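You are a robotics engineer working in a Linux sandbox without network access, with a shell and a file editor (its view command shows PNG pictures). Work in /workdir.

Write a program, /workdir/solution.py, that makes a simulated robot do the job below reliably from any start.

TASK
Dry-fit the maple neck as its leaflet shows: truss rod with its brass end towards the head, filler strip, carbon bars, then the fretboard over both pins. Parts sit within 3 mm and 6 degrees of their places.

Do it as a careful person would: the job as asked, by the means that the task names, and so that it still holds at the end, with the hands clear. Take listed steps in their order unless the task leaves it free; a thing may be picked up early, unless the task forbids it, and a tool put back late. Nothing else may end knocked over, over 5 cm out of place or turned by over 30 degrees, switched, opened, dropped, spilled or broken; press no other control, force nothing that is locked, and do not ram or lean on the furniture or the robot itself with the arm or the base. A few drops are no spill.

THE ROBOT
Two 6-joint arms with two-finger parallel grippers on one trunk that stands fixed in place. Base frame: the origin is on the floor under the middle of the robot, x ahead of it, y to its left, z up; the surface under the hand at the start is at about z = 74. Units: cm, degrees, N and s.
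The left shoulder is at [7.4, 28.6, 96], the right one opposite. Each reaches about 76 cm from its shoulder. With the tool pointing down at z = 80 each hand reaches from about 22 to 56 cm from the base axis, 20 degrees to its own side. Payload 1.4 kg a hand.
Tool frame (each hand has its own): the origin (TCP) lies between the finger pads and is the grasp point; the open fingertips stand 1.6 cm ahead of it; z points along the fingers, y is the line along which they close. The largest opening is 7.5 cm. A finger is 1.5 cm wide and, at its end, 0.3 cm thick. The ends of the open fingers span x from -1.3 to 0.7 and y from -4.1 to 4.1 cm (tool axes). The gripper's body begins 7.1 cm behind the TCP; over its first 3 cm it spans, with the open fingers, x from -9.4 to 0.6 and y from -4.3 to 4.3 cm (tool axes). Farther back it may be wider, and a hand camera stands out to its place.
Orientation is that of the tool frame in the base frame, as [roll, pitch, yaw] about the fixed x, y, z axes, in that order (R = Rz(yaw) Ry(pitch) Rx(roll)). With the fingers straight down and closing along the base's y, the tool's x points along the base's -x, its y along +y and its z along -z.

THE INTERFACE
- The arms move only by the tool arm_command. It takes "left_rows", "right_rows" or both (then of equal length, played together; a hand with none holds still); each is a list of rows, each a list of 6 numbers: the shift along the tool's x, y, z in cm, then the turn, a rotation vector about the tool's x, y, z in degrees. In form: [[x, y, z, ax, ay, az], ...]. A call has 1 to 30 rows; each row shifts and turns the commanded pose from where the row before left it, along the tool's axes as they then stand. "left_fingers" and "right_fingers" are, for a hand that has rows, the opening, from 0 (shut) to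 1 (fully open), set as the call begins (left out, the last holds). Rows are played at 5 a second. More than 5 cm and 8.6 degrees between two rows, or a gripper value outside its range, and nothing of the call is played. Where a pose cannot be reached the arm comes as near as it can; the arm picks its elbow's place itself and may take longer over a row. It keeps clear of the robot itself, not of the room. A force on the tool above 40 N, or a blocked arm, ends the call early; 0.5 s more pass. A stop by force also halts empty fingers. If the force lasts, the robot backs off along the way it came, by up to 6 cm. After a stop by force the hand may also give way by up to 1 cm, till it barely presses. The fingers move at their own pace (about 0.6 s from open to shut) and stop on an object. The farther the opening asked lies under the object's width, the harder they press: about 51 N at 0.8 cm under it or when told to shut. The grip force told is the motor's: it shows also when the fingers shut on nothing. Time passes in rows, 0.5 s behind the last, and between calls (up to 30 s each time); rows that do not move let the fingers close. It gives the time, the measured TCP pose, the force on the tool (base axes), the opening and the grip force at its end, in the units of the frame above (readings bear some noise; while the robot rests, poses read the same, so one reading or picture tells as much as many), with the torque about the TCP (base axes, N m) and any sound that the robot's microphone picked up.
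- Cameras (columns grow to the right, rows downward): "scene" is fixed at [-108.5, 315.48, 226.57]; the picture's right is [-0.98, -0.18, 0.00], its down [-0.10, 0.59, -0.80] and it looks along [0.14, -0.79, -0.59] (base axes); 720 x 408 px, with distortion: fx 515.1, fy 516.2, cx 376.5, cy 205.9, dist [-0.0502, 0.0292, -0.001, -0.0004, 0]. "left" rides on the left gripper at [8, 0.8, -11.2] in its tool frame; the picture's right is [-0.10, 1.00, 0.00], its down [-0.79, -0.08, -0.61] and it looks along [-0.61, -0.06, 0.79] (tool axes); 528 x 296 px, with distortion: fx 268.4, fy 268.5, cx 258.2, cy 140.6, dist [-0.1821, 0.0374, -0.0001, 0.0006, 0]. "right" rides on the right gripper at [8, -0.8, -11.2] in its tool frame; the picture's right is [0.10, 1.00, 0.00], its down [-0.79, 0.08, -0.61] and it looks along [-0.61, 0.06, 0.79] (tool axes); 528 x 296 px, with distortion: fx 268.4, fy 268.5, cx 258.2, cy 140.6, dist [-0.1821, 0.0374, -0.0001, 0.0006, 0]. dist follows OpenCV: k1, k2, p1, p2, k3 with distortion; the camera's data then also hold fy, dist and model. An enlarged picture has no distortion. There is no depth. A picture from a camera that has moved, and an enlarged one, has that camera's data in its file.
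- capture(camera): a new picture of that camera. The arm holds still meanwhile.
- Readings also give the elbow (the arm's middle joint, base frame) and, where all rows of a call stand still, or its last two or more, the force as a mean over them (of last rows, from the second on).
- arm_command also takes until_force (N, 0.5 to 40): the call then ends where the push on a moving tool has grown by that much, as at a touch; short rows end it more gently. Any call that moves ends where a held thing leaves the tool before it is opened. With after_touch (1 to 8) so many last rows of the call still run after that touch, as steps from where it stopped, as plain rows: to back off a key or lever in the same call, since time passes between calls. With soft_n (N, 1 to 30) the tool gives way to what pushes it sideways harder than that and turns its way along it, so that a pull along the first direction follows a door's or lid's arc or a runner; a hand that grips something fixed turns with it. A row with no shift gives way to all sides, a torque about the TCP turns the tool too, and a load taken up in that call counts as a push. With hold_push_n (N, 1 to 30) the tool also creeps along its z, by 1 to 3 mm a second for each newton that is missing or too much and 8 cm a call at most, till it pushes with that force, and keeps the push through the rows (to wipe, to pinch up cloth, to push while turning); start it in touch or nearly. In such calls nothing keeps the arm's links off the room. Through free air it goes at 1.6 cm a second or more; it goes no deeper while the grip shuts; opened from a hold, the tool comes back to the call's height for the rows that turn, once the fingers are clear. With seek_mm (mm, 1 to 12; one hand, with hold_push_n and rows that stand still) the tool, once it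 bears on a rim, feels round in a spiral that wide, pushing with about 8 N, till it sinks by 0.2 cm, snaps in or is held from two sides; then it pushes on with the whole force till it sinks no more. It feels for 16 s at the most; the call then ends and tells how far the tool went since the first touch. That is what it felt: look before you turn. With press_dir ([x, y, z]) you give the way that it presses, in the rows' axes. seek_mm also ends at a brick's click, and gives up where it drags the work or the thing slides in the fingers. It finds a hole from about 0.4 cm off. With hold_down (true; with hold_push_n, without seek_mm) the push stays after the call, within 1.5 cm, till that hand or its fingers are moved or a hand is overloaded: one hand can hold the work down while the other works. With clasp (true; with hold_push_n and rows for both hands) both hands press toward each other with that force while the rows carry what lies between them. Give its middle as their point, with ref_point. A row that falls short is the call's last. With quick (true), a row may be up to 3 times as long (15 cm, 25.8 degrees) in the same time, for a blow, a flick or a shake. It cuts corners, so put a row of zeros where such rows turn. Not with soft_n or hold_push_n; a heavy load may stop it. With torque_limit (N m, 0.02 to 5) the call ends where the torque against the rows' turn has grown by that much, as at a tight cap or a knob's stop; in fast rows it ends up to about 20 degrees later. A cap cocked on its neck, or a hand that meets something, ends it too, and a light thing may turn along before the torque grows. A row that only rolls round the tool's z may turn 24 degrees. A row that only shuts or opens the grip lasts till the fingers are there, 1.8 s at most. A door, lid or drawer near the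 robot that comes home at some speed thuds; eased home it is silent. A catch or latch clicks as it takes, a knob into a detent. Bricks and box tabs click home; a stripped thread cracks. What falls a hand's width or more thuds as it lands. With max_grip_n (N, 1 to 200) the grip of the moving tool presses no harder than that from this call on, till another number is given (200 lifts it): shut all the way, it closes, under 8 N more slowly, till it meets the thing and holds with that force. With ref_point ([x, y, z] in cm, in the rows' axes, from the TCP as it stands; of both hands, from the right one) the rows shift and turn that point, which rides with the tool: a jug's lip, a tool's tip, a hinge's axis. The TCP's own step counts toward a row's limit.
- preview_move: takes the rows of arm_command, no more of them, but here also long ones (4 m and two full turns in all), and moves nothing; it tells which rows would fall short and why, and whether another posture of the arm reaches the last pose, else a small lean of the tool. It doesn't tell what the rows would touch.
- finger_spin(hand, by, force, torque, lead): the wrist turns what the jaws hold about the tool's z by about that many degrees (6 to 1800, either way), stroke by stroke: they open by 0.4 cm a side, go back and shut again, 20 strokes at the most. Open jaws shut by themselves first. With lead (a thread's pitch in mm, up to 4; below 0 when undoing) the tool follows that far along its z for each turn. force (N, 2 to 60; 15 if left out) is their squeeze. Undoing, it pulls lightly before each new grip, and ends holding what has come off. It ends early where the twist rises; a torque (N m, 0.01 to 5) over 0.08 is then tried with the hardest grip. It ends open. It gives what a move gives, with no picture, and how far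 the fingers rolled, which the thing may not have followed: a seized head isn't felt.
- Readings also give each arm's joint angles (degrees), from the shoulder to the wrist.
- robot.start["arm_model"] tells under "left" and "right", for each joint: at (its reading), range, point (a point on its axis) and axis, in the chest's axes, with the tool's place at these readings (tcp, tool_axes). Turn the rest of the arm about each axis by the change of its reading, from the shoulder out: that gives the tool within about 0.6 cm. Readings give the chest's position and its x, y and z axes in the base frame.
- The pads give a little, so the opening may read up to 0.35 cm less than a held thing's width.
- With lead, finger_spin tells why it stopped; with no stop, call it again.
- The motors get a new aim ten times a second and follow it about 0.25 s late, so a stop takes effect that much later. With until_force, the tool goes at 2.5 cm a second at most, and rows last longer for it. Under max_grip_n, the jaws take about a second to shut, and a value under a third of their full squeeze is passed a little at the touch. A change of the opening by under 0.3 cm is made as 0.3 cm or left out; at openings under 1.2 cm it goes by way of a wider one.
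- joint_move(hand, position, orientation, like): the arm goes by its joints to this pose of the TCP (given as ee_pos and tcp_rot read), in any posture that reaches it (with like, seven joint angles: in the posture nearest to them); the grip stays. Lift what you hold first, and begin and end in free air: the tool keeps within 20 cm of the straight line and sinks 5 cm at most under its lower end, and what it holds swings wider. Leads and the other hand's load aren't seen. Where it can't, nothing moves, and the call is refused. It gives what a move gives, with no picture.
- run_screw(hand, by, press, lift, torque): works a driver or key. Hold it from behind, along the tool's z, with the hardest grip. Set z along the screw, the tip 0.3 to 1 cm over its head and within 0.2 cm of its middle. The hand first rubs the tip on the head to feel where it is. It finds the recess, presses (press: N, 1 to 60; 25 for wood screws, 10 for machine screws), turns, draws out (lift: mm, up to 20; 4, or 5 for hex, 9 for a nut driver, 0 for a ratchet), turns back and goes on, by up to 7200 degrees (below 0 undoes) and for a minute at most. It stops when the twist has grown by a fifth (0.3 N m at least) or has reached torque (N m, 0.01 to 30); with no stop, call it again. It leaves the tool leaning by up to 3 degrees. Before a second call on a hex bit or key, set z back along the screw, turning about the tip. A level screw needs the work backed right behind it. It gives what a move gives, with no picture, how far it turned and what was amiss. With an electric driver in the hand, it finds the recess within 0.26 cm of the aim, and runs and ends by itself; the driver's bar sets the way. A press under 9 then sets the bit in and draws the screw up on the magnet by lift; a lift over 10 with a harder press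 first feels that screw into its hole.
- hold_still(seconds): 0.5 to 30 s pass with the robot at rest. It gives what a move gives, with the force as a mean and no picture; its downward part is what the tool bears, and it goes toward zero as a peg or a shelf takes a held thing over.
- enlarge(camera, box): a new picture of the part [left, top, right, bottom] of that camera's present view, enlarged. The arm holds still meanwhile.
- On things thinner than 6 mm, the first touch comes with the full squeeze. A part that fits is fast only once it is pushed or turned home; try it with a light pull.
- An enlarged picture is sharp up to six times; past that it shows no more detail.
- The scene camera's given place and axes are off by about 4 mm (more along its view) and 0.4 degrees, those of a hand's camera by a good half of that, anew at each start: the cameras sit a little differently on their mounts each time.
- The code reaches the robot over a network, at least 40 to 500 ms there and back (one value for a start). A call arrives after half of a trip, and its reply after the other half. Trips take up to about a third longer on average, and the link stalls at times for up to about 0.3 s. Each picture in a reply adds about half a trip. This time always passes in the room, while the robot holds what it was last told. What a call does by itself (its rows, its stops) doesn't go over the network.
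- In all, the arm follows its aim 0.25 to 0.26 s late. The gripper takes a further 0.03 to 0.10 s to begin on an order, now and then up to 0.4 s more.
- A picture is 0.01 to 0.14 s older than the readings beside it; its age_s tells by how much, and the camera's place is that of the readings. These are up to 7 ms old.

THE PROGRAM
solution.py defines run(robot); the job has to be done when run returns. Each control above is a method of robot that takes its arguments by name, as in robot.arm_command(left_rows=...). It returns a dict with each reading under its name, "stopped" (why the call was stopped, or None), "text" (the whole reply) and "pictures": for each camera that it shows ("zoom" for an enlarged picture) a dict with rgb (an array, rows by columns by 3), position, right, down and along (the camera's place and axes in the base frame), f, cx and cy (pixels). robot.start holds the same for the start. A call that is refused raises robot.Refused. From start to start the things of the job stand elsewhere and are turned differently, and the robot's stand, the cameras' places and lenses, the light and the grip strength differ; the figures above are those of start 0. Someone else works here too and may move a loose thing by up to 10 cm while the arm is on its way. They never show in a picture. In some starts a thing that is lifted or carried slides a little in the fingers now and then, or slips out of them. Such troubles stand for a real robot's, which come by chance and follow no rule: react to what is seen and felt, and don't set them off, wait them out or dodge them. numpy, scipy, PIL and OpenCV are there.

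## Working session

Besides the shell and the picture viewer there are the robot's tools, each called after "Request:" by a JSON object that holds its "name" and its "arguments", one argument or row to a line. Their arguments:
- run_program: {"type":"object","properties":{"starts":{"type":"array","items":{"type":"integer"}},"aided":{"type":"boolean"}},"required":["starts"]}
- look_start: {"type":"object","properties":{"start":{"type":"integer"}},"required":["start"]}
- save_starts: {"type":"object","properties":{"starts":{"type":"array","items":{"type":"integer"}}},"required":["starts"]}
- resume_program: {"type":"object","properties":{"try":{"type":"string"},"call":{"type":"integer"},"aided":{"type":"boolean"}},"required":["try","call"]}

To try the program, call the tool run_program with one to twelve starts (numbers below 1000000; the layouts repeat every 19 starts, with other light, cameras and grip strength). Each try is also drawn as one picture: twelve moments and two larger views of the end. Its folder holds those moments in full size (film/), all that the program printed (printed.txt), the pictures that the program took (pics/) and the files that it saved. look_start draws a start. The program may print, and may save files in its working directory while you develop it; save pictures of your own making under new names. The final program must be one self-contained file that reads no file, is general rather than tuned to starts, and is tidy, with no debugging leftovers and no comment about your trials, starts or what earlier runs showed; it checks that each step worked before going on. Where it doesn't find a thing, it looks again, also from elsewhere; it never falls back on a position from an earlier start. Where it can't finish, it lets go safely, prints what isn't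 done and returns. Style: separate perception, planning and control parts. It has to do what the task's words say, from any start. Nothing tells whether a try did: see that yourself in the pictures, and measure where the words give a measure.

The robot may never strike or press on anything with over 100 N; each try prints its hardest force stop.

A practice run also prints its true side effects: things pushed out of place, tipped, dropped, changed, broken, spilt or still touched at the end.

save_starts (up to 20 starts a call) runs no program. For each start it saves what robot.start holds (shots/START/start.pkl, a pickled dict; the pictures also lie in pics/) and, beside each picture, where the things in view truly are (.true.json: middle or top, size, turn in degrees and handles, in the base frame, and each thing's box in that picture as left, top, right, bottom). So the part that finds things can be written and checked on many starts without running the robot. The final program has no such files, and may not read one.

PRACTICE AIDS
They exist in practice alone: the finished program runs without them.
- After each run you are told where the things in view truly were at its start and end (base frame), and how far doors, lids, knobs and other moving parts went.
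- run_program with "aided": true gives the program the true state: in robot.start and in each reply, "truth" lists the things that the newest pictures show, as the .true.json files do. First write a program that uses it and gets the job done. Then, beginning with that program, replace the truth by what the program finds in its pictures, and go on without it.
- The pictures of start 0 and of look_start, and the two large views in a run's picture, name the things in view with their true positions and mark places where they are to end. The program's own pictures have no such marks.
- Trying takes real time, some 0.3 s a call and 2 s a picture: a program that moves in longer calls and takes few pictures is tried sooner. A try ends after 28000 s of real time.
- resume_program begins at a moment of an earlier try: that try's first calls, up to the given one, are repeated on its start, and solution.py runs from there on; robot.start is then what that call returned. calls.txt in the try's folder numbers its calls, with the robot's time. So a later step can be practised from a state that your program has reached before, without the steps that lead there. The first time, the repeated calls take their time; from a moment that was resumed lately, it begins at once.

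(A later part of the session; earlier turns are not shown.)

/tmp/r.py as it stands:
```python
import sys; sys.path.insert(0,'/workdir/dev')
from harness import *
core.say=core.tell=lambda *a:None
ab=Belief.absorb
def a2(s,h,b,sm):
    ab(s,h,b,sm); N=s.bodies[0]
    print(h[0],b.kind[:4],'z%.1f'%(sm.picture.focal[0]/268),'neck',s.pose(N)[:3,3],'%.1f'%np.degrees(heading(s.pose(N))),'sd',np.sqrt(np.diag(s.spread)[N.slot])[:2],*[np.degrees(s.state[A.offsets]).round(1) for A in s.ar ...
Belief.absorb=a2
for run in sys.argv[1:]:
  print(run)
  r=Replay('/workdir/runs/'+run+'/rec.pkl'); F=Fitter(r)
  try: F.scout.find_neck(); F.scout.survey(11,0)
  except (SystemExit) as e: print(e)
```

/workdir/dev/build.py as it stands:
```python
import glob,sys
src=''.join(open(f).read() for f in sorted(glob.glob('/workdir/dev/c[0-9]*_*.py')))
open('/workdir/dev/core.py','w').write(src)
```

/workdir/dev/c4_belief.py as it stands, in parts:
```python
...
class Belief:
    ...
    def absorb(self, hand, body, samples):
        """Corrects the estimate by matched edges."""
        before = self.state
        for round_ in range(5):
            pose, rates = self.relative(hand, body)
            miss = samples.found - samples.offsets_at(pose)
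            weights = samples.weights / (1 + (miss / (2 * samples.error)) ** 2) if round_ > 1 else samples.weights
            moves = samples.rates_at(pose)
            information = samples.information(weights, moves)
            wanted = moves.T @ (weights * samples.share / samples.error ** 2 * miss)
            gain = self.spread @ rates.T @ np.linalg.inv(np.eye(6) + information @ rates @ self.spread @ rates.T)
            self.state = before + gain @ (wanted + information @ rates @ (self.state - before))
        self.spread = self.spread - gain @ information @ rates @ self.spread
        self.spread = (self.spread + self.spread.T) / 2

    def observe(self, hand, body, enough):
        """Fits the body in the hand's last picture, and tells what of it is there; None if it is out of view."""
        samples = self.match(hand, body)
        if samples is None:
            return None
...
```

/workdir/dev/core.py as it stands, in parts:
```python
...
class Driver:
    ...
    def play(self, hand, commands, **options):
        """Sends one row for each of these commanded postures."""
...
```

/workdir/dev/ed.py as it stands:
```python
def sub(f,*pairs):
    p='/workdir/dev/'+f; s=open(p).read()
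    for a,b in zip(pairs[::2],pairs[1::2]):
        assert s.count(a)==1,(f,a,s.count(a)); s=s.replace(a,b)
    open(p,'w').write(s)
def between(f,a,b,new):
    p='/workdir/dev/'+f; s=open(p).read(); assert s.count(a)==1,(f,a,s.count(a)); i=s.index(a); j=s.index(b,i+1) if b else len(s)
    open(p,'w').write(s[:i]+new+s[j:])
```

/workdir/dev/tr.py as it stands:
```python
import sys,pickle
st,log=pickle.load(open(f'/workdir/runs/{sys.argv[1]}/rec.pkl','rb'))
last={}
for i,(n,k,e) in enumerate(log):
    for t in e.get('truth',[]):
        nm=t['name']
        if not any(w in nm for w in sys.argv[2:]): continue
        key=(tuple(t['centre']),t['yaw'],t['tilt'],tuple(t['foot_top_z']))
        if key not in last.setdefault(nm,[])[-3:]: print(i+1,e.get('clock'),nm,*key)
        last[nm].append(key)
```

```bash
cd /workdir/dev && PYTHONPATH=. python3 - <<'E'
from ed import *
sub('c4_belief.py','''        self.spread = (self.spread + self.spread.T) / 2
''','''        self.spread = (self.spread + self.spread.T) / 2
        # A large correction spoils the linear picture of what has been measured before; that counts as more play.
        jolt = max(np.abs(self.state - before)[arm.offsets].max() for arm in self.arms.values())
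        for arm in self.arms.values():
            self.spread[arm.play, arm.play] += (0.15 * jolt) ** 2 * np.eye(6)
''')
E
python3 build.py; cd ..; python3 /tmp/r.py 015_start18 015_start5 015_start3 015_start9 015_start11
```

```text
015_start18
l neck z1.0 neck [ 52.33 -11.65  77.4 ] -91.4 sd [1.64 1.52] [-0.3 -0.3 -0.2  0.6 -3.1  0.9] [0. 0. 0. 0. 0. 0.] [ 0.01  0.01 -0.01]
r neck z1.0 neck [54.52 -9.93 77.4 ] -88.3 sd [0.89 0.52] [-1.8 -0.1 -0.3  0.6 -2.5  2.4] [ 0.2 -1.1 -0.6 -2.9  0.3 -2.2] [-0.01 -0.03 -0.02]
l neck z4.8 neck [54.58 -9.83 77.4 ] -88.5 sd [0.8  0.49] [-1.8 -0.1 -0.5  0.9 -2.4  2.4] [ 0.4 -1.1 -0.6 -2.9  0.3 -1.8] [0.01 0.04 0.  ]
r neck z4.4 neck [54.91 -9.57 77.4 ] -88.0 sd [0.76 0.41] [-2.  -0.  -0.5  1.  -2.3  2.7] [ 0.5 -1.  -0.5 -3.7  0.1 -2.2] [-0.   -0.04 -0.02]
l fing z2.8 neck [54.92 -9.35 77.4 ] -88.0 sd [0.74 0.4 ] [-1.8 -0.  -0.7  1.1 -2.2  2.6] [ 0.8 -1.  -0.5 -3.7  0.1 -2. ] [ 0.27 -0.02  0.06]
r fing z2.8 neck [54.94 -9.37 77.4 ] -88.0 sd [0.73 0.38] [-1.8  0.  -0.7  1.1 -2.2  2.7] [ 1.  -1.  -0.5 -3.6  0.3 -2. ] [-0.13 -0.05  0.05]
replay diverged at 12: capture vs joint_move
015_start5
r neck z1.0 neck [ 53.34 -10.43  77.4 ] -87.9 sd [1.85 0.88] [0. 0. 0. 0. 0. 0.] [ 0.  -1.  -0.6 -0.3 -0.4  0.2] [-0.01  0.01 -0.02]
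l neck z1.0 neck [ 54.11 -11.37  77.4 ] -90.5 sd [0.89 0.61] [ 1.2 -0.9 -0.6 -1.6 -1.2  2. ] [-0.8 -0.5 -0.8 -0.5  0.1  1.7] [-0.01 -0.01 -0.02]
l neck z4.3 neck [ 54.3  -11.66  77.4 ] -90.9 sd [0.81 0.59] [ 1.5 -0.9 -0.5 -2.2 -1.   1.8] [-1.  -0.4 -0.8 -0.5  0.1  1.8] [-0.01 -0.02 -0.02]
r neck z4.3 neck [ 54.67 -11.    77.4 ] -90.9 sd [0.73 0.53] [ 0.5 -0.9 -0.4 -2.4 -1.3  0.9] [-1.  -0.4 -0.4 -2.  -0.   1.5] [-0.02  0.    0.  ]
l fing z2.8 neck [ 54.58 -10.83  77.4 ] -90.7 sd [0.71 0.53] [ 0.5 -0.8 -0.4 -2.5 -1.1  0.9] [-0.8 -0.5 -0.4 -2.  -0.1  1.4] [ 0.09  0.01 -0.33]
r fing z2.8 neck [ 54.88 -10.47  77.4 ] -90.2 sd [0.69 0.51] [ 0.1 -0.8 -0.5 -2.5 -1.1  1. ] [-0.7 -0.8 -0.5 -1.4 -0.3  1.2] [0.05 0.01 0.66]
replay diverged at 12: capture vs joint_move
015_start3
r neck z1.0 neck [49.12 -3.84 77.4 ] -87.1 sd [1.63 1.02] [0. 0. 0. 0. 0. 0.] [ 0.7 -1.1 -0.6 -2.2 -1.6  0.3] [-0.   -0.01 -0.02]
l neck z1.0 neck [49.37 -4.28 77.4 ] -87.4 sd [0.88 0.59] [ 0.1 -0.8 -0.5  0.8 -0.2 -1.2] [ 0.1 -1.1 -0.6 -2.2 -1.7  0. ] [ 0.01  0.02 -0.02]
l neck z4.6 neck [49.55 -4.33 77.4 ] -87.9 sd [0.82 0.56] [ 0.5 -0.8 -0.5  0.6  0.2 -1.2] [ 0.1 -1.  -0.6 -2.3 -1.5  0.4] [ 0.01  0.02 -0.02]
r neck z4.2 neck [49.63 -4.3  77.4 ] -87.7 sd [0.78 0.53] [ 0.5 -0.8 -0.5  0.7  0.3 -1. ] [ 0.3 -1.  -0.6 -2.4 -1.3  0.4] [-0.01 -0.   -0.01]
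l fing z2.8 neck [49.64 -4.23 77.4 ] -87.7 sd [0.76 0.52] [ 0.8 -0.6 -0.4  0.5  0.5 -1.1] [ 0.4 -0.9 -0.7 -2.4 -1.3  0.5] [ 0.15  0.15 -0.1 ]
r fing z2.8 neck [49.64 -4.11 77.4 ] -87.7 sd [0.75 0.51] [ 0.5 -0.7 -0.4  0.5  0.4 -1.3] [ 0.1 -0.9 -0.6 -2.6 -1.3  0.4] [ 0.26  0.03 -0.08]
replay diverged at 10: capture vs joint_move
015_start9
r neck z1.0 neck [53.41  0.55 77.4 ] -87.9 sd [1.78 1.16] [0. 0. 0. 0. 0. 0.] [ 0.4 -0.8 -0.4 -0.9  0.1 -0.4] [-0.   -0.   -0.02]
l neck z1.0 neck [53.92 -0.17 77.4 ] -89.1 sd [0.97 0.58] [-0.2 -0.4 -0.2  0.2  0.4  0.3] [-0.1 -0.8 -0.5 -0.8  0.3  0.2] [ 0.    0.01 -0.01]
l neck z4.7 neck [54.06  0.02 77.4 ] -89.7 sd [0.91 0.54] [ 0.3 -0.4 -0.5  0.7  1.1  0.6] [ 0.3 -0.5 -0.5 -1.1  0.5  1. ] [-0.01  0.02 -0.03]
r neck z4.6 neck [54.14  0.16 77.4 ] -89.5 sd [0.84 0.51] [ 0.2 -0.3 -0.5  0.8  1.1  0.7] [ 0.5 -0.5 -0.4 -1.3  0.7  1. ] [ 0.01  0.   -0.01]
l fing z2.8 neck [54.07  0.26 77.4 ] -89.3 sd [0.83 0.5 ] [ 0.2 -0.3 -0.5  0.7  1.1  0.8] [ 0.6 -0.5 -0.4 -1.3  0.7  1. ] [ 0.03 -0.04 -0.16]
r fing z2.8 neck [54.17  0.44 77.4 ] -89.1 sd [0.81 0.49] [ 0.  -0.3 -0.5  0.7  1.1  0.8] [ 0.6 -0.6 -0.4 -1.1  0.6  0.9] [0.1  0.05 0.27]
replay diverged at 10: capture vs joint_move
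015_start11
r neck z1.0 neck [48.24  0.65 77.4 ] -88.1 sd [1.57 1.18] [0. 0. 0. 0. 0. 0.] [ 0.4 -0.7 -0.6  0.1  0.9 -0.7] [-0.    0.01 -0.02]
l neck z1.0 neck [48.33 -0.03 77.4 ] -88.5 sd [0.86 0.58] [-1.4 -0.1  0.2  1.4 -0.9  0.6] [-0.3 -1.1 -0.4  0.4  0.9 -0.9] [ 0.02  0.01 -0.  ]
l neck z4.6 neck [48.35  0.23 77.4 ] -88.7 sd [0.8  0.54] [-1.1 -0.1 -0.1  2.1 -0.5  1. ] [ 0.1 -0.9 -0.5  0.3  1.1 -0.4] [ 0.01  0.02 -0.01]
r neck z4.5 neck [48.69  0.58 77.4 ] -88.1 sd [0.75 0.51] [-1.5  0.  -0.2  2.1 -0.4  1.2] [ 0.5 -0.9 -0.2 -0.8  1.4 -0.7] [-0.01 -0.01 -0.02]
l fing z2.8 neck [48.7   0.61 77.4 ] -88.1 sd [0.74 0.5 ] [-1.4 -0.1 -0.5  2.7 -0.3  1.2] [ 0.6 -0.9 -0.2 -0.7  1.5 -0.6] [ 0.02 -0.12  0.25]
r fing z2.8 neck [48.65  0.51 77.4 ] -88.2 sd [0.72 0.49] [-1.2 -0.1 -0.5  2.7 -0.3  1.2] [ 0.7 -0.8 -0.2 -0.8  1.6 -0.5] [-0.12 -0.01 -0.13]
l neck z1.0 neck [48.5   0.76 77.4 ] -88.3 sd [0.65 0.45] [-1.6 -0.  -0.1  2.7 -0.4  0.9] [ 1.3 -0.8 -0.2 -0.7  1.8  0.1] [ 0.02 -0.12  0.25]
r neck z1.0 neck [48.28  0.53 77.4 ] -88.7 sd [0.55 0.3 ] [-1.3 -0.1 -0.1  2.8 -0.4  0.8] [ 1.6 -0.9  0.1 -0.4  2.   0.9] [-0.12 -0.02 -0.13]
```

```bash
cd /workdir && awk '/35.2\] fretboard/,/96.3\] set_down/' runs/015_start3/log.txt | cut -c1-200; python3 dev/tr.py 015_start3 slotted | head -20
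```

```text
[ 35.2] fretboard right [59.02 -6.6  75.81] grip [-0.04 -0.05  1.1 ] [ 0.84 31.99 -2.92]
   go r 39s #31 [58.9 -9.  82.9] dq [ -0.1  14.  -23.8  20.3 -34.2   9. ] eq [ 0.  -0.2 -0.3  0.1  0.2  0.1] e [0.14 0.01 0.31] F [2.1, 1.1, 0.7] gap 7.48
   go l 40s #32 [55.1 14.  85.4] dq [ 0.4  1.8 -3.3  1.7  0.3  1. ] eq [-0.  -0.2  0.5 -0.4  0.2 -0.1] e [-0.02  0.1  -0.02] F [-6.7, 2.0, 0.8] gap 7.5
   pic 21 l z1.0 neck 103/1.00 boar 211/0.95/0.99
   pic 22 r z1.0 neck 124/1.00 boar 94/0.59/0.21 |neck [0.02 0.14 0.09] [ 0.3   0.22 -0.02]
   pic 23 l z2.8 neck 11/1.00 boar 275/0.93/0.89
[ 40.1] see [3, 0, 3]
   go r 43s #36 [58.8 -8.5 78.2] dq [ 0.   3.9  3.2 -6.9 -0.4 -0. ] eq [ 0.1 -0.1  0.  -0.1  0.   0.2] e [0.01 0.13 0.06] F [-3.5, -1.0, 1.8] gap 6.96
   pic 24 r z2.7 boar 76/0.87/0.30 boar 76/1.00/1.00 |fret [-0.91  0.06 -0.01] [ 0.09 -0.06  0.01]
[ 43.4] grasp miss [0.83 0.11 1.66]
   go r 46s #38 [58.9 -7.8 76.5] dq [ 0.8  2.6 -1.5 -1.4  0.2  0.9] eq [ 0.1  0.2 -0.4  0.2  0.1  0.2] e [ 0.03  0.04 -0.06] F [-3.5, -1.2, 1.3] gap 6.96
   pic 25 r z2.4 boar 76/1.00/1.00
[ 45.8] grasp miss [ 0.07  0.14 -0.07]
[ 47.4] gap 5.2
   pic 26 r z2.4 boar 58/1.00/1.00 |fret [-0.24  0.03  0.03] [ 0.14  0.07 -3.32]
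   go r 52s #43 [59.3 -8.2 82.4] dq [-0.1 -4.  -5.7  9.8 -0.  -0.1] eq [-0.2  0.9 -1.9  1.4  0.9  0.3] e [ 0.15 -0.35 -0.14] F [1.5, 0.1, 0.1] gap 0.0
[ 51.6] TROUBLE the right arm did not finish a move: stopped in row 12 (right hand): the held thing left the tool; the commanded pose is now the measured one
   go l 54s #44 [47.8  3.  93.4] dq [ 16.9  -4.5 -10.8  19.3  13.3  29.5] eq [-0.2 -1.6  2.6 -1.8 -0.1 -0.8] e [-0.11  0.31  0.12] F [0.0, 1.5, -2.5] gap 7.5
   pic 27 l z1.0 neck 119/0.94 |neck [ 0.25 -0.04  0.1 ] [ 0.11 -0.31 -0.12]
   go r 59s #46 [ 52.2 -25.2  95.1] dq [ -3.5 -33.8  23.3   2.1  35.3 -92.2] eq [-0.  -0.   0.6 -0.2  0.1 -0.2] e [-0.14 -0.07 -0.26] F [3.9, 0.8, 1.1] gap 7.48
   pic 28 r z1.0 boar 153/0.88/0.95
[ 59.3] candidates [(np.float64(44.9), array([60.7, -5.6]))]
   pic 29 l z4.4 boar 220/0.95/1.00
   pic 30 r z3.2 boar 266/1.00/1.00 |fret [ 0.04 -0.16 -0.08] [-0.33 -0.33 -0.36]
   pic 31 l z3.3 boar 203/0.25/0.57
   pic 32 r z4.5 boar 76/1.00/1.00
[ 59.3] ends [{3}, {0, 3}]
[ 59.3] fretboard right [60.93 -5.7  75.81] grip [ 1.96 -0.    1.1 ] [ 0. 32.  0.]
   go r 66s #52 [ 60.4 -10.   82.4] dq [  1.4  30.1 -16.2  -7.9 -35.5  94.9] eq [-0.1  0.5 -0.8 -0.  -0.2 -0.3] e [ 0.16  0.03 -0.01] F [-5.7, -1.1, 0.9] gap 7.48
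   go l 69s #53 [58.4 13.2 90.1] dq [-15.2   8.5  -2.6 -13.   -4.7 -14.3] eq [-0.2 -1.3  0.6 -0.5 -0.5 -0.4] e [0.08 0.05 0.86] F [-3.3, 0.5, 1.3] gap 7.5
   pic 33 l z1.0 boar 113/0.99/1.00 |fret [ 0.71  0.12 -0.12] [-0.37 -0.01 -0.21]
   pic 34 r z1.0 neck 141/1.00 boar 82/0.98/1.00 |fret [-0.67 -0.11  0.06] [0.05 0.1  0.01]
   pic 35 l z4.2 boar 125/1.00/1.00 |fret [-0.    0.09  0.04] [-0.4  -0.01 -0.  ]
[ 68.9] see [3, 3, 3]
   go r 72s #57 [ 60.3 -10.   77.8] dq [ 0.1  3.6  2.5 -5.9 -0.2  0.5] eq [-0.1  0.1  0.5 -0.2 -0.  -0.2] e [-0.12 -0.12 -0.28] F [-2.5, -1.0, 0.0] gap 7.0
   pic 36 r z2.5 boar 76/1.00/1.00 |fret [-0.18 -0.07  0.03] [-0.01  0.09  0.14]
[ 72.2] grasp miss [0.2  0.09 1.29]
   go r 75s #59 [60.4 -9.8 76.7] dq [ 0.2  1.6 -0.3 -1.4 -0.   0.2] eq [ 0.   0.2 -0.6  0.  -0.2 -0.1] e [0.16 0.09 0.13] F [-1.2, -1.5, 1.2] gap 7.0
   pic 37 r z2.3 boar 77/1.00/1.00
[ 74.9] grasp miss [-0.03  0.23  0.16]
   go r 78s #61 [60.3 -9.8 76.6] dq [-0.  -0.2  0.6 -0.   0.2  0.1] eq [ 0.   0.3 -0.8  0.6  0.1  0. ] e [ 0.03 -0.01  0.04] F [-2.2, -1.3, 1.9] gap 7.0
   pic 38 r z2.3 boar 77/1.00/1.00
[ 78.5] grasp miss [0.04 0.11 0.03]
[ 80.4] gap 5.14
   pic 39 r z2.3 boar 59/1.00/1.00 |fret [-0.12 -0.12  0.01] [-0.09  0.02  0.04]
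   go r 84s #65 [ 60.  -10.1  81. ] dq [-0.1 -4.4 -5.   9.4  0.1 -0.1] eq [ 0.1  1.5 -0.8  0.8  1.   0.1] e [-0.26 -0.22 -1.24] F [5.8, 1.1, -4.2] gap 5.14
   pic 40 r z2.2 boar 59/1.00/1.00
   pic 41 l z1.0 boar 163/0.98/1.00 |fret [ 0.15 -0.04 -0.2 ] [-0.17 -0.12 -0.06]
   pic 42 r z1.0 neck 168/1.00 boar 51/1.00/1.00
   pic 43 l z3.1 boar 225/1.00/1.00
[ 83.6] see [3, 3, 3]
[ 83.6] fretboard in hand 5.14 [ 0.09  0.01 -0.29] [-0.17  0.4  -0.47]
   go r 87s #71 [47.6 -9.6 82.1] dq [  2.9 -28.2  48.9 -18.3  -2.1  -9. ] eq [ 0.   0.9  1.8  0.5  1.6 -0.2] e [-1.24 -0.59 -1.77] F [1.4, -0.5, 0.2] gap 5.14
[ 87.2] TROUBLE the right arm was held back
   go r 89s #72 [ 47.4 -10.1  84.9] dq [ 0.  -3.8 -3.   6.9  0.  -0.1] eq [-0.1  0.9  0.6 -0.2  1.   0. ] e [-0.36 -0.34 -1.15] F [-1.3, -0.2, -3.3] gap 5.14
   go r 91s #73 [48.5 -9.5 83. ] dq [-0.   2.1  0.7 -7.1 -2.6  0.3] eq [0.  0.4 0.4 0.4 1.2 0.3] e [-0.33 -0.31 -0.76] F [1.0, -0.5, 0.7] gap 5.14
   go l 93s #74 [43.8 15.2 92.6] dq [  2.2 -20.3  23.   13.   -7.2 -10.2] eq [-0.4 -0.9  0.9 -0.6 -0.4 -0.7] e [-0.02  0.25  0.24] F [2.3, -0.6, -0.5] gap 7.5
   pic 44 l z1.0 neck 86/0.78 boar 171/0.95/0.97 |neck [ 0.14 -0.05  0.04] [ 0.   -0.09 -0.2 ] |fret [0.02 0.25 0.2 ] [-0.26 -0.16 -0.32]
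   pic 45 r z1.0 boar 50/1.00/1.00
   pic 46 l z2.8 neck 167/0.88 boar 269/0.92/0.87
[ 93.2] see [3, 3, 3]
   go r 96s #78 [48.  -9.3 79.2] dq [-0.1  3.3  2.2 -6.5 -1.3 -0.3] eq [ 0.   0.4  0.8 -0.2  1.1  0.3] e [-0.45 -0.29 -0.85] F [-2.6, -1.6, 0.0] gap 5.14
   pic 47 r z2.2 neck 26/1.00 boar 59/1.00/1.00
   pic 48 l z2.5 neck 107/0.99 boar 317/0.92/0.87
[ 96.3] set_down/hover WW [ 2.55 -0.8   0.1   2.53 -0.93  0.63  2.51 -1.06  1.16]
1 2.0 slotted fretboard (59.4, -8.1, 75.5) -90.0 0 (75.2, 75.8)
1 2.0 slotted bone nut (36.8, 38.5, 74.5) -86.0 0 (74.0, 74.9)
26 32.9 slotted fretboard (58.7, -8.1, 75.5) -93.0 0 (75.2, 75.8)
27 35.2 slotted fretboard (58.6, -8.1, 75.5) -93.0 0 (75.2, 75.8)
40 47.4 slotted fretboard (58.7, -7.9, 75.5) -97.0 0 (75.2, 75.9)
42 50.8 slotted fretboard (60.3, -8.3, 75.5) -101.0 0 (75.2, 75.9)
65 83.6 slotted fretboard (60.1, -8.5, 80.1) -101.0 2 (79.1, 81.1)
70 86.4 slotted fretboard (47.6, -7.6, 81.3) -90.0 2 (80.3, 82.4)
71 87.2 slotted fretboard (47.6, -7.8, 81.2) -90.0 3 (79.9, 82.5)
72 89.4 slotted fretboard (47.2, -8.1, 83.9) -90.0 5 (82.0, 85.7)
73 90.8 slotted fretboard (48.4, -7.6, 82.1) -91.0 2 (81.1, 83.1)
74 93.2 slotted fretboard (48.4, -7.6, 82.1) -91.0 2 (81.1, 83.0)
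78 96.3 slotted fretboard (48.1, -7.5, 78.3) -90.0 1 (77.4, 79.2)
81 100.0 slotted fretboard (48.5, -7.5, 78.8) -90.0 1 (78.2, 79.5)
84 103.7 slotted fretboard (48.5, -7.3, 79.3) -90.0 1 (78.8, 79.9)
87 105.7 slotted fretboard (48.3, -7.3, 78.1) -90.0 1 (77.4, 78.7)
108 131.4 slotted fretboard (48.3, -7.2, 78.1) -90.0 1 (77.4, 78.7)
110 134.5 slotted fretboard (48.0, -7.2, 83.1) -90.0 1 (82.4, 83.9)
115 136.8 slotted fretboard (48.7, -5.2, 82.2) -90.0 1 (81.5, 83.0)
120 141.3 slotted fretboard (48.9, -5.2, 78.7) -90.0 1 (78.0, 79.4)
```

```bash
cd /workdir && head -20 runs/015_start11/printed.txt | cut -c1-200; awk '/swung/,/withdraw/' runs/015_start11/log.txt | cut -c1-200 | head -90; python3 dev/tr.py 015_start11 slotted | head -24
```

```text
[ 16.0] swing right [60.07 -6.02 75.82] [ 7.21 11.64 -1.55] [58.25 -6.02 75.82]
[ 39.7] swung [-0.08 -0.03  0.01] [-0.09  0.02  0.66]
[ 39.7] fretboard right [58.23 -5.93 75.84] grip [-0.04 -0.    1.1 ] [ 0. 32.  0.]
[ 69.0] fretboard in hand 5.2 [-0.06  0.02 -0.07] [-0.23 -0.02 -0.1 ]
[ 82.5] hover WW [0.25 0.02 0.93 0.24 0.04 1.42 0.24 0.05 1.9 ]
[ 84.5] first_pin/settle WW [ 0.32  0.25  0.71  0.29  0.04  1.3   0.27 -0.17  1.9 ]
[ 86.9] first_pin/settle WW [-0.01 -0.03  0.81 -0.02 -0.02  1.34 -0.02 -0.01  1.87]
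[ 96.9] first_pin WW [-0.36  0.01  0.74 -0.35  0.21  1.26 -0.34  0.41  1.79]
[ 99.8] withdraw WW [-0.49 -0.42  2.7  -0.47 -0.11  3.24 -0.46  0.2   3.77]
[103.2] hover WW [ 0.2   0.1   0.89  0.19  0.02  1.31  0.18 -0.06  1.74]
[105.1] first_pin/settle WW [-0.04 -0.02  0.89 -0.05 -0.1   1.3  -0.06 -0.17  1.72]
[114.9] first_pin WW [-0.53 -0.07  0.87 -0.52  0.1   1.22 -0.51  0.27  1.58]
[117.8] withdraw WW [-0.47 -0.39  2.5  -0.47 -0.29  3.04 -0.47 -0.18  3.57]
[121.2] hover WW [-0.04  0.08  0.93 -0.05 -0.03  1.31 -0.07 -0.14  1.7 ]
[123.4] first_pin/settle WW [-0.09 -0.27  0.81 -0.08 -0.1   1.09 -0.07  0.07  1.37]
[125.8] first_pin/settle WW [ 0.16  0.21  0.98  0.15  0.08  1.18  0.14 -0.05  1.38]
[128.1] first_pin/settle WW [ 0.06 -0.07  0.9   0.06 -0.01  1.06  0.07  0.05  1.23]
[138.2] first_pin WW [-0.26 -0.16  0.89 -0.25 -0.03  1.07 -0.24  0.1   1.26]
[141.1] withdraw WW [-0.16 -0.5   2.51 -0.14 -0.26  2.84 -0.13 -0.02  3.17]
[144.5] hover WW [ 0.28 -0.01  0.95  0.28  0.01  1.34  0.28  0.03  1.73]
[ 39.7] swung [-0.08 -0.03  0.01] [-0.09  0.02  0.66]
[ 39.7] fretboard right [58.23 -5.93 75.84] grip [-0.04 -0.    1.1 ] [ 0. 32.  0.]
   go r 44s #31 [58.6 -7.  83.6] dq [  1.1  13.6 -22.6  19.4 -33.6  11.2] eq [ 0.1 -0.4  0.9 -0.7 -0.3  0.2] e [-0.07  0.16  0.06] F [-2.6, -1.0, 0.8] gap 7.5
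   go l 45s #32 [56.4 14.9 86.6] dq [-0.4  2.3 -4.   1.5 -0.4 -0.6] eq [ 0.2 -0.1  0.3 -0.1  0.3  0. ] e [-0.1  -0.05 -0.04] F [-6.5, 1.1, -1.7] gap 7.5
   pic 21 l z1.0 neck 68/1.00 boar 209/0.99/1.00
   pic 22 r z1.0 neck 130/1.00 boar 91/0.97/1.00 |fret [-0.13  0.02  0.07] [ 0.19  0.24 -0.06]
   pic 23 l z2.9 boar 282/0.97/0.96
[ 45.2] see [3, 3, 3]
   go r 49s #36 [58.6 -7.  78.6] dq [ 0.   4.2  2.2 -6.4  0.2  0. ] eq [-0.   0.8 -0.9  0.8  0.2 -0.3] e [-0.13 -0.08 -0.43] F [-2.7, -1.0, 0.8] gap 6.99
   pic 24 r z2.4 boar 76/1.00/1.00
[ 49.1] grasp miss [ 0.04 -0.23  1.04]
   go r 52s #38 [58.6 -6.9 77.3] dq [ 0.   0.8  1.1 -2.6 -0.2  0.4] eq [-0.   0.2  0.3 -0.4 -0.2  0.3] e [-0.06 -0.01 -0.3 ] F [0.3, -0.1, -0.1] gap 6.99
   pic 25 r z2.3 boar 77/1.00/1.00
[ 52.0] grasp miss [-0.06 -0.17 -0.28]
   go r 56s #40 [58.8 -6.9 78.1] dq [-0.  -0.2 -0.3  0.4  0.1 -0.4] eq [ 0.1 -0.7  0.4 -0.2 -0.   0.2] e [0.07 0.12 0.46] F [-0.7, -0.3, 2.3] gap 6.99
   pic 26 r z2.4 boar 76/1.00/1.00
[ 56.0] grasp miss [-0.16  0.03  0.56]
   go r 60s #42 [58.7 -6.8 77.4] dq [-0.1  0.7 -0.4  0.2  0.1 -0.2] eq [ 0.1  0.4 -0.5  0.2  0.1  0.2] e [ 0.02  0.06 -0.16] F [-0.4, -0.4, 1.3] gap 6.99
   pic 27 r z2.3 boar 77/1.00/1.00
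[ 59.8] grasp miss [-0.13 -0.09 -0.18]
   go r 64s #44 [58.6 -6.9 77.4] dq [-0.1 -0.4  0.5 -0.1 -0.1 -0.2] eq [ 0.1 -0.2  0.5 -0.4  0.   0.1] e [-0.08  0.06 -0.05] F [2.9, 0.2, 0.0] gap 6.99
   pic 28 r z2.3 boar 76/1.00/1.00
[ 63.8] grasp miss [-0.06 -0.19 -0.08]
[ 65.6] gap 5.2
   pic 29 r z2.3 boar 59/1.00/1.00
   go r 69s #48 [58.3 -7.1 82.2] dq [ 0.1 -5.9 -2.2  8.1  0.   0.1] eq [-0.1  1.8 -1.3  1.2  0.8 -0.1] e [-0.23 -0.26 -1.3 ] F [-0.2, -0.5, -2.8] gap 5.2
   pic 30 r z2.3 neck 33/1.00 boar 58/1.00/1.00
   pic 31 l z1.0 neck 64/1.00 boar 178/0.99/1.00
   pic 32 r z1.0 neck 158/1.00 boar 54/0.98/1.00
   pic 33 l z2.9 boar 276/0.97/0.94
[ 69.0] see [3, 3, 3]
[ 69.0] fretboard in hand 5.2 [-0.06  0.02 -0.07] [-0.23 -0.02 -0.1 ]
   go l 74s #53 [29.5 27.3 97.1] dq [-11.1 -43.8  33.5  37.   -0.4   3.9] eq [-0.  -0.4 -0.1  0.2 -0.3  0.2] e [-0.05 -0.09  0.17] F [3.0, -1.6, 0.5] gap 7.5
   go r 76s #54 [48.7  0.  83.5] dq [ 10.8 -21.   35.9 -19.4   0.8   6. ] eq [-0.   1.3 -0.4  0.7  0.7 -0.1] e [-0.2  -0.27 -1.13] F [5.8, 2.2, -3.1] gap 5.2
   go l 79s #55 [44.2 22.1 92.8] dq [  5.7  19.8 -12.9 -22.9  -1.   -9.3] eq [0.1 0.  0.1 0.2 0.  0.1] e [-0.12 -0.03 -0.07] F [-4.2, 1.4, -1.3] gap 7.5
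   pic 34 l z1.0 neck 90/0.66 neck 90/0.66 boar 169/0.98/1.00 |fret [-0.01 -0.13 -0.1 ] [-0.31 -0.37 -0.07]
   pic 35 r z1.0 boar 53/0.99/1.00
   pic 36 l z2.7 neck 117/0.89 boar 269/0.95/0.94 |neck [-0.07  0.08  0.12] [0.26 0.01 0.04]
[ 78.6] see [3, 3, 3]
   go r 82s #59 [48.7  0.1 80.8] dq [ 0.   2.7  1.7 -6.1 -0.9 -0. ] eq [-0.   0.   0.3  0.5  0.6 -0.3] e [-0.23 -0.24 -0.3 ] F [1.7, -1.1, 1.0] gap 5.2
   pic 37 r z2.3 boar 59/1.00/1.00
   pic 38 l z2.2 neck 91/0.53 neck 92/0.84 boar 306/0.95/0.93 |neck [-0.01 -0.19 -0.12] [-0.47  0.04  0.01] |fret [0.12 0.38 0.19] [ 0.34 -0.02  0.07]
[ 82.5] hover WW [0.25 0.02 0.93 0.24 0.04 1.42 0.24 0.05 1.9 ]
   go r 84s #62 [48.7  0.3 80.8] dq [ 0.4 -0.  -0.3 -0.7 -0.4  0.7] eq [-0.2  0.   0.6  0.2  0.3  0.2] e [-0.22 -0.32 -0.37] F [0.8, -0.6, -0.3] gap 5.2
   pic 39 r z2.3 boar 59/1.00/1.00
   pic 40 l z2.3 neck 92/0.71 neck 93/0.85 boar 306/1.00/1.00 |neck [-0.2  -0.07 -0.07] [-0.21  0.31  0.05] |fret [ 0.29 -0.01  0.19] [-0.16 -0.54 -0.14]
[ 84.5] first_pin/settle WW [ 0.32  0.25  0.71  0.29  0.04  1.3   0.27 -0.17  1.9 ]
   go r 87s #65 [48.6  0.6 80.8] dq [ 0.5 -0.  -0.6 -0.6 -0.4 -0.5] eq [-0.1  0.1  0.5  0.1  0.4  0.3] e [-0.2  -0.24 -0.41] F [-0.6, -0.3, -0.1] gap 5.2
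   pic 41 r z2.3 boar 59/1.00/1.00
   pic 42 l z2.2 neck 92/0.82 boar 308/0.99/1.00
[ 86.9] first_pin/settle WW [-0.01 -0.03  0.81 -0.02 -0.02  1.34 -0.02 -0.01  1.87]
   go r 97s #69 [49.   0.7 80.6] dq [ 0.5 -0.1 -0.5 -0.2  1.1 -0.1] eq [-0.1  0.6 -0.2 -0.1 -0.7 -0.2] e [-0.06  0.07 -0.26] F [0.3, 1.0, 0.1] gap 5.2
   pic 43 r z2.3 boar 59/1.00/1.00
   pic 44 l z2.4 neck 45/0.82 boar 314/0.99/0.99
[ 96.9] first_pin WW [-0.36  0.01  0.74 -0.35  0.21  1.26 -0.34  0.41  1.79]
   go r 100s #72 [48.9  0.6 82.7] dq [ 0.1 -3.  -0.8  3.8  0.1  0.2] eq [-0.2  0.8 -0.4  0.2 -0.5 -0.5] e [-0.04 -0.08 -0.42] F [2.0, 1.3, -3.5] gap 5.2
   pic 45 r z2.3 boar 59/1.00/1.00
   pic 46 l z2.1 neck 75/0.58 neck 63/0.58 boar 299/1.00/1.00 |fret [ 0.15  0.04 -0.07] [-0.06 -0.15 -0.18]
[ 99.8] withdraw WW [-0.49 -0.42  2.7  -0.47 -0.11  3.24 -0.46  0.2   3.77]
1 2.1 slotted fretboard (60.6, -7.2, 75.5) -88.0 0 (75.2, 75.8)
1 2.1 slotted bone nut (36.8, 43.5, 74.5) -86.0 0 (74.0, 74.9)
26 37.2 slotted fretboard (58.9, -7.2, 75.5) -95.0 0 (75.2, 75.9)
27 39.7 slotted fretboard (58.8, -7.2, 75.5) -95.0 0 (75.2, 75.9)
46 65.6 slotted fretboard (58.7, -7.2, 75.5) -95.0 0 (75.2, 75.9)
48 69.0 slotted fretboard (58.3, -7.3, 80.2) -95.0 2 (79.3, 81.1)
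53 73.8 slotted fretboard (58.3, -7.3, 80.3) -95.0 2 (79.3, 81.2)
54 75.9 slotted fretboard (48.7, -0.4, 81.4) -90.0 2 (80.2, 82.7)
59 82.5 slotted fretboard (48.8, -0.3, 78.9) -90.0 1 (78.0, 79.8)
62 84.5 slotted fretboard (48.8, -0.1, 78.8) -90.0 1 (77.9, 79.7)
65 86.9 slotted fretboard (48.7, 0.3, 78.8) -90.0 1 (78.0, 79.6)
68 94.3 slotted fretboard (48.9, 0.5, 78.7) -89.0 1 (77.9, 79.6)
69 96.9 slotted fretboard (48.9, 0.6, 78.7) -89.0 2 (77.9, 79.5)
72 99.8 slotted fretboard (48.8, 0.5, 80.7) -89.0 1 (79.9, 81.5)
75 103.2 slotted fretboard (48.8, -0.2, 78.7) -90.0 1 (78.0, 79.5)
78 105.1 slotted fretboard (48.7, 0.0, 78.7) -90.0 1 (78.0, 79.4)
81 112.4 slotted fretboard (48.8, 0.2, 78.6) -89.0 1 (77.9, 79.4)
82 114.9 slotted fretboard (48.8, 0.5, 78.6) -89.0 1 (77.9, 79.3)
85 117.8 slotted fretboard (48.6, 0.4, 80.4) -90.0 1 (79.6, 81.2)
88 121.2 slotted fretboard (48.7, 0.0, 78.7) -90.0 1 (78.0, 79.4)
91 123.4 slotted fretboard (48.7, 0.1, 78.5) -89.0 1 (77.9, 79.1)
94 125.8 slotted fretboard (48.8, -0.2, 78.6) -90.0 0 (78.1, 79.0)
97 128.1 slotted fretboard (48.8, -0.1, 78.5) -90.0 1 (78.0, 79.0)
100 135.5 slotted fretboard (48.7, 0.1, 78.5) -90.0 1 (78.0, 79.0)
```

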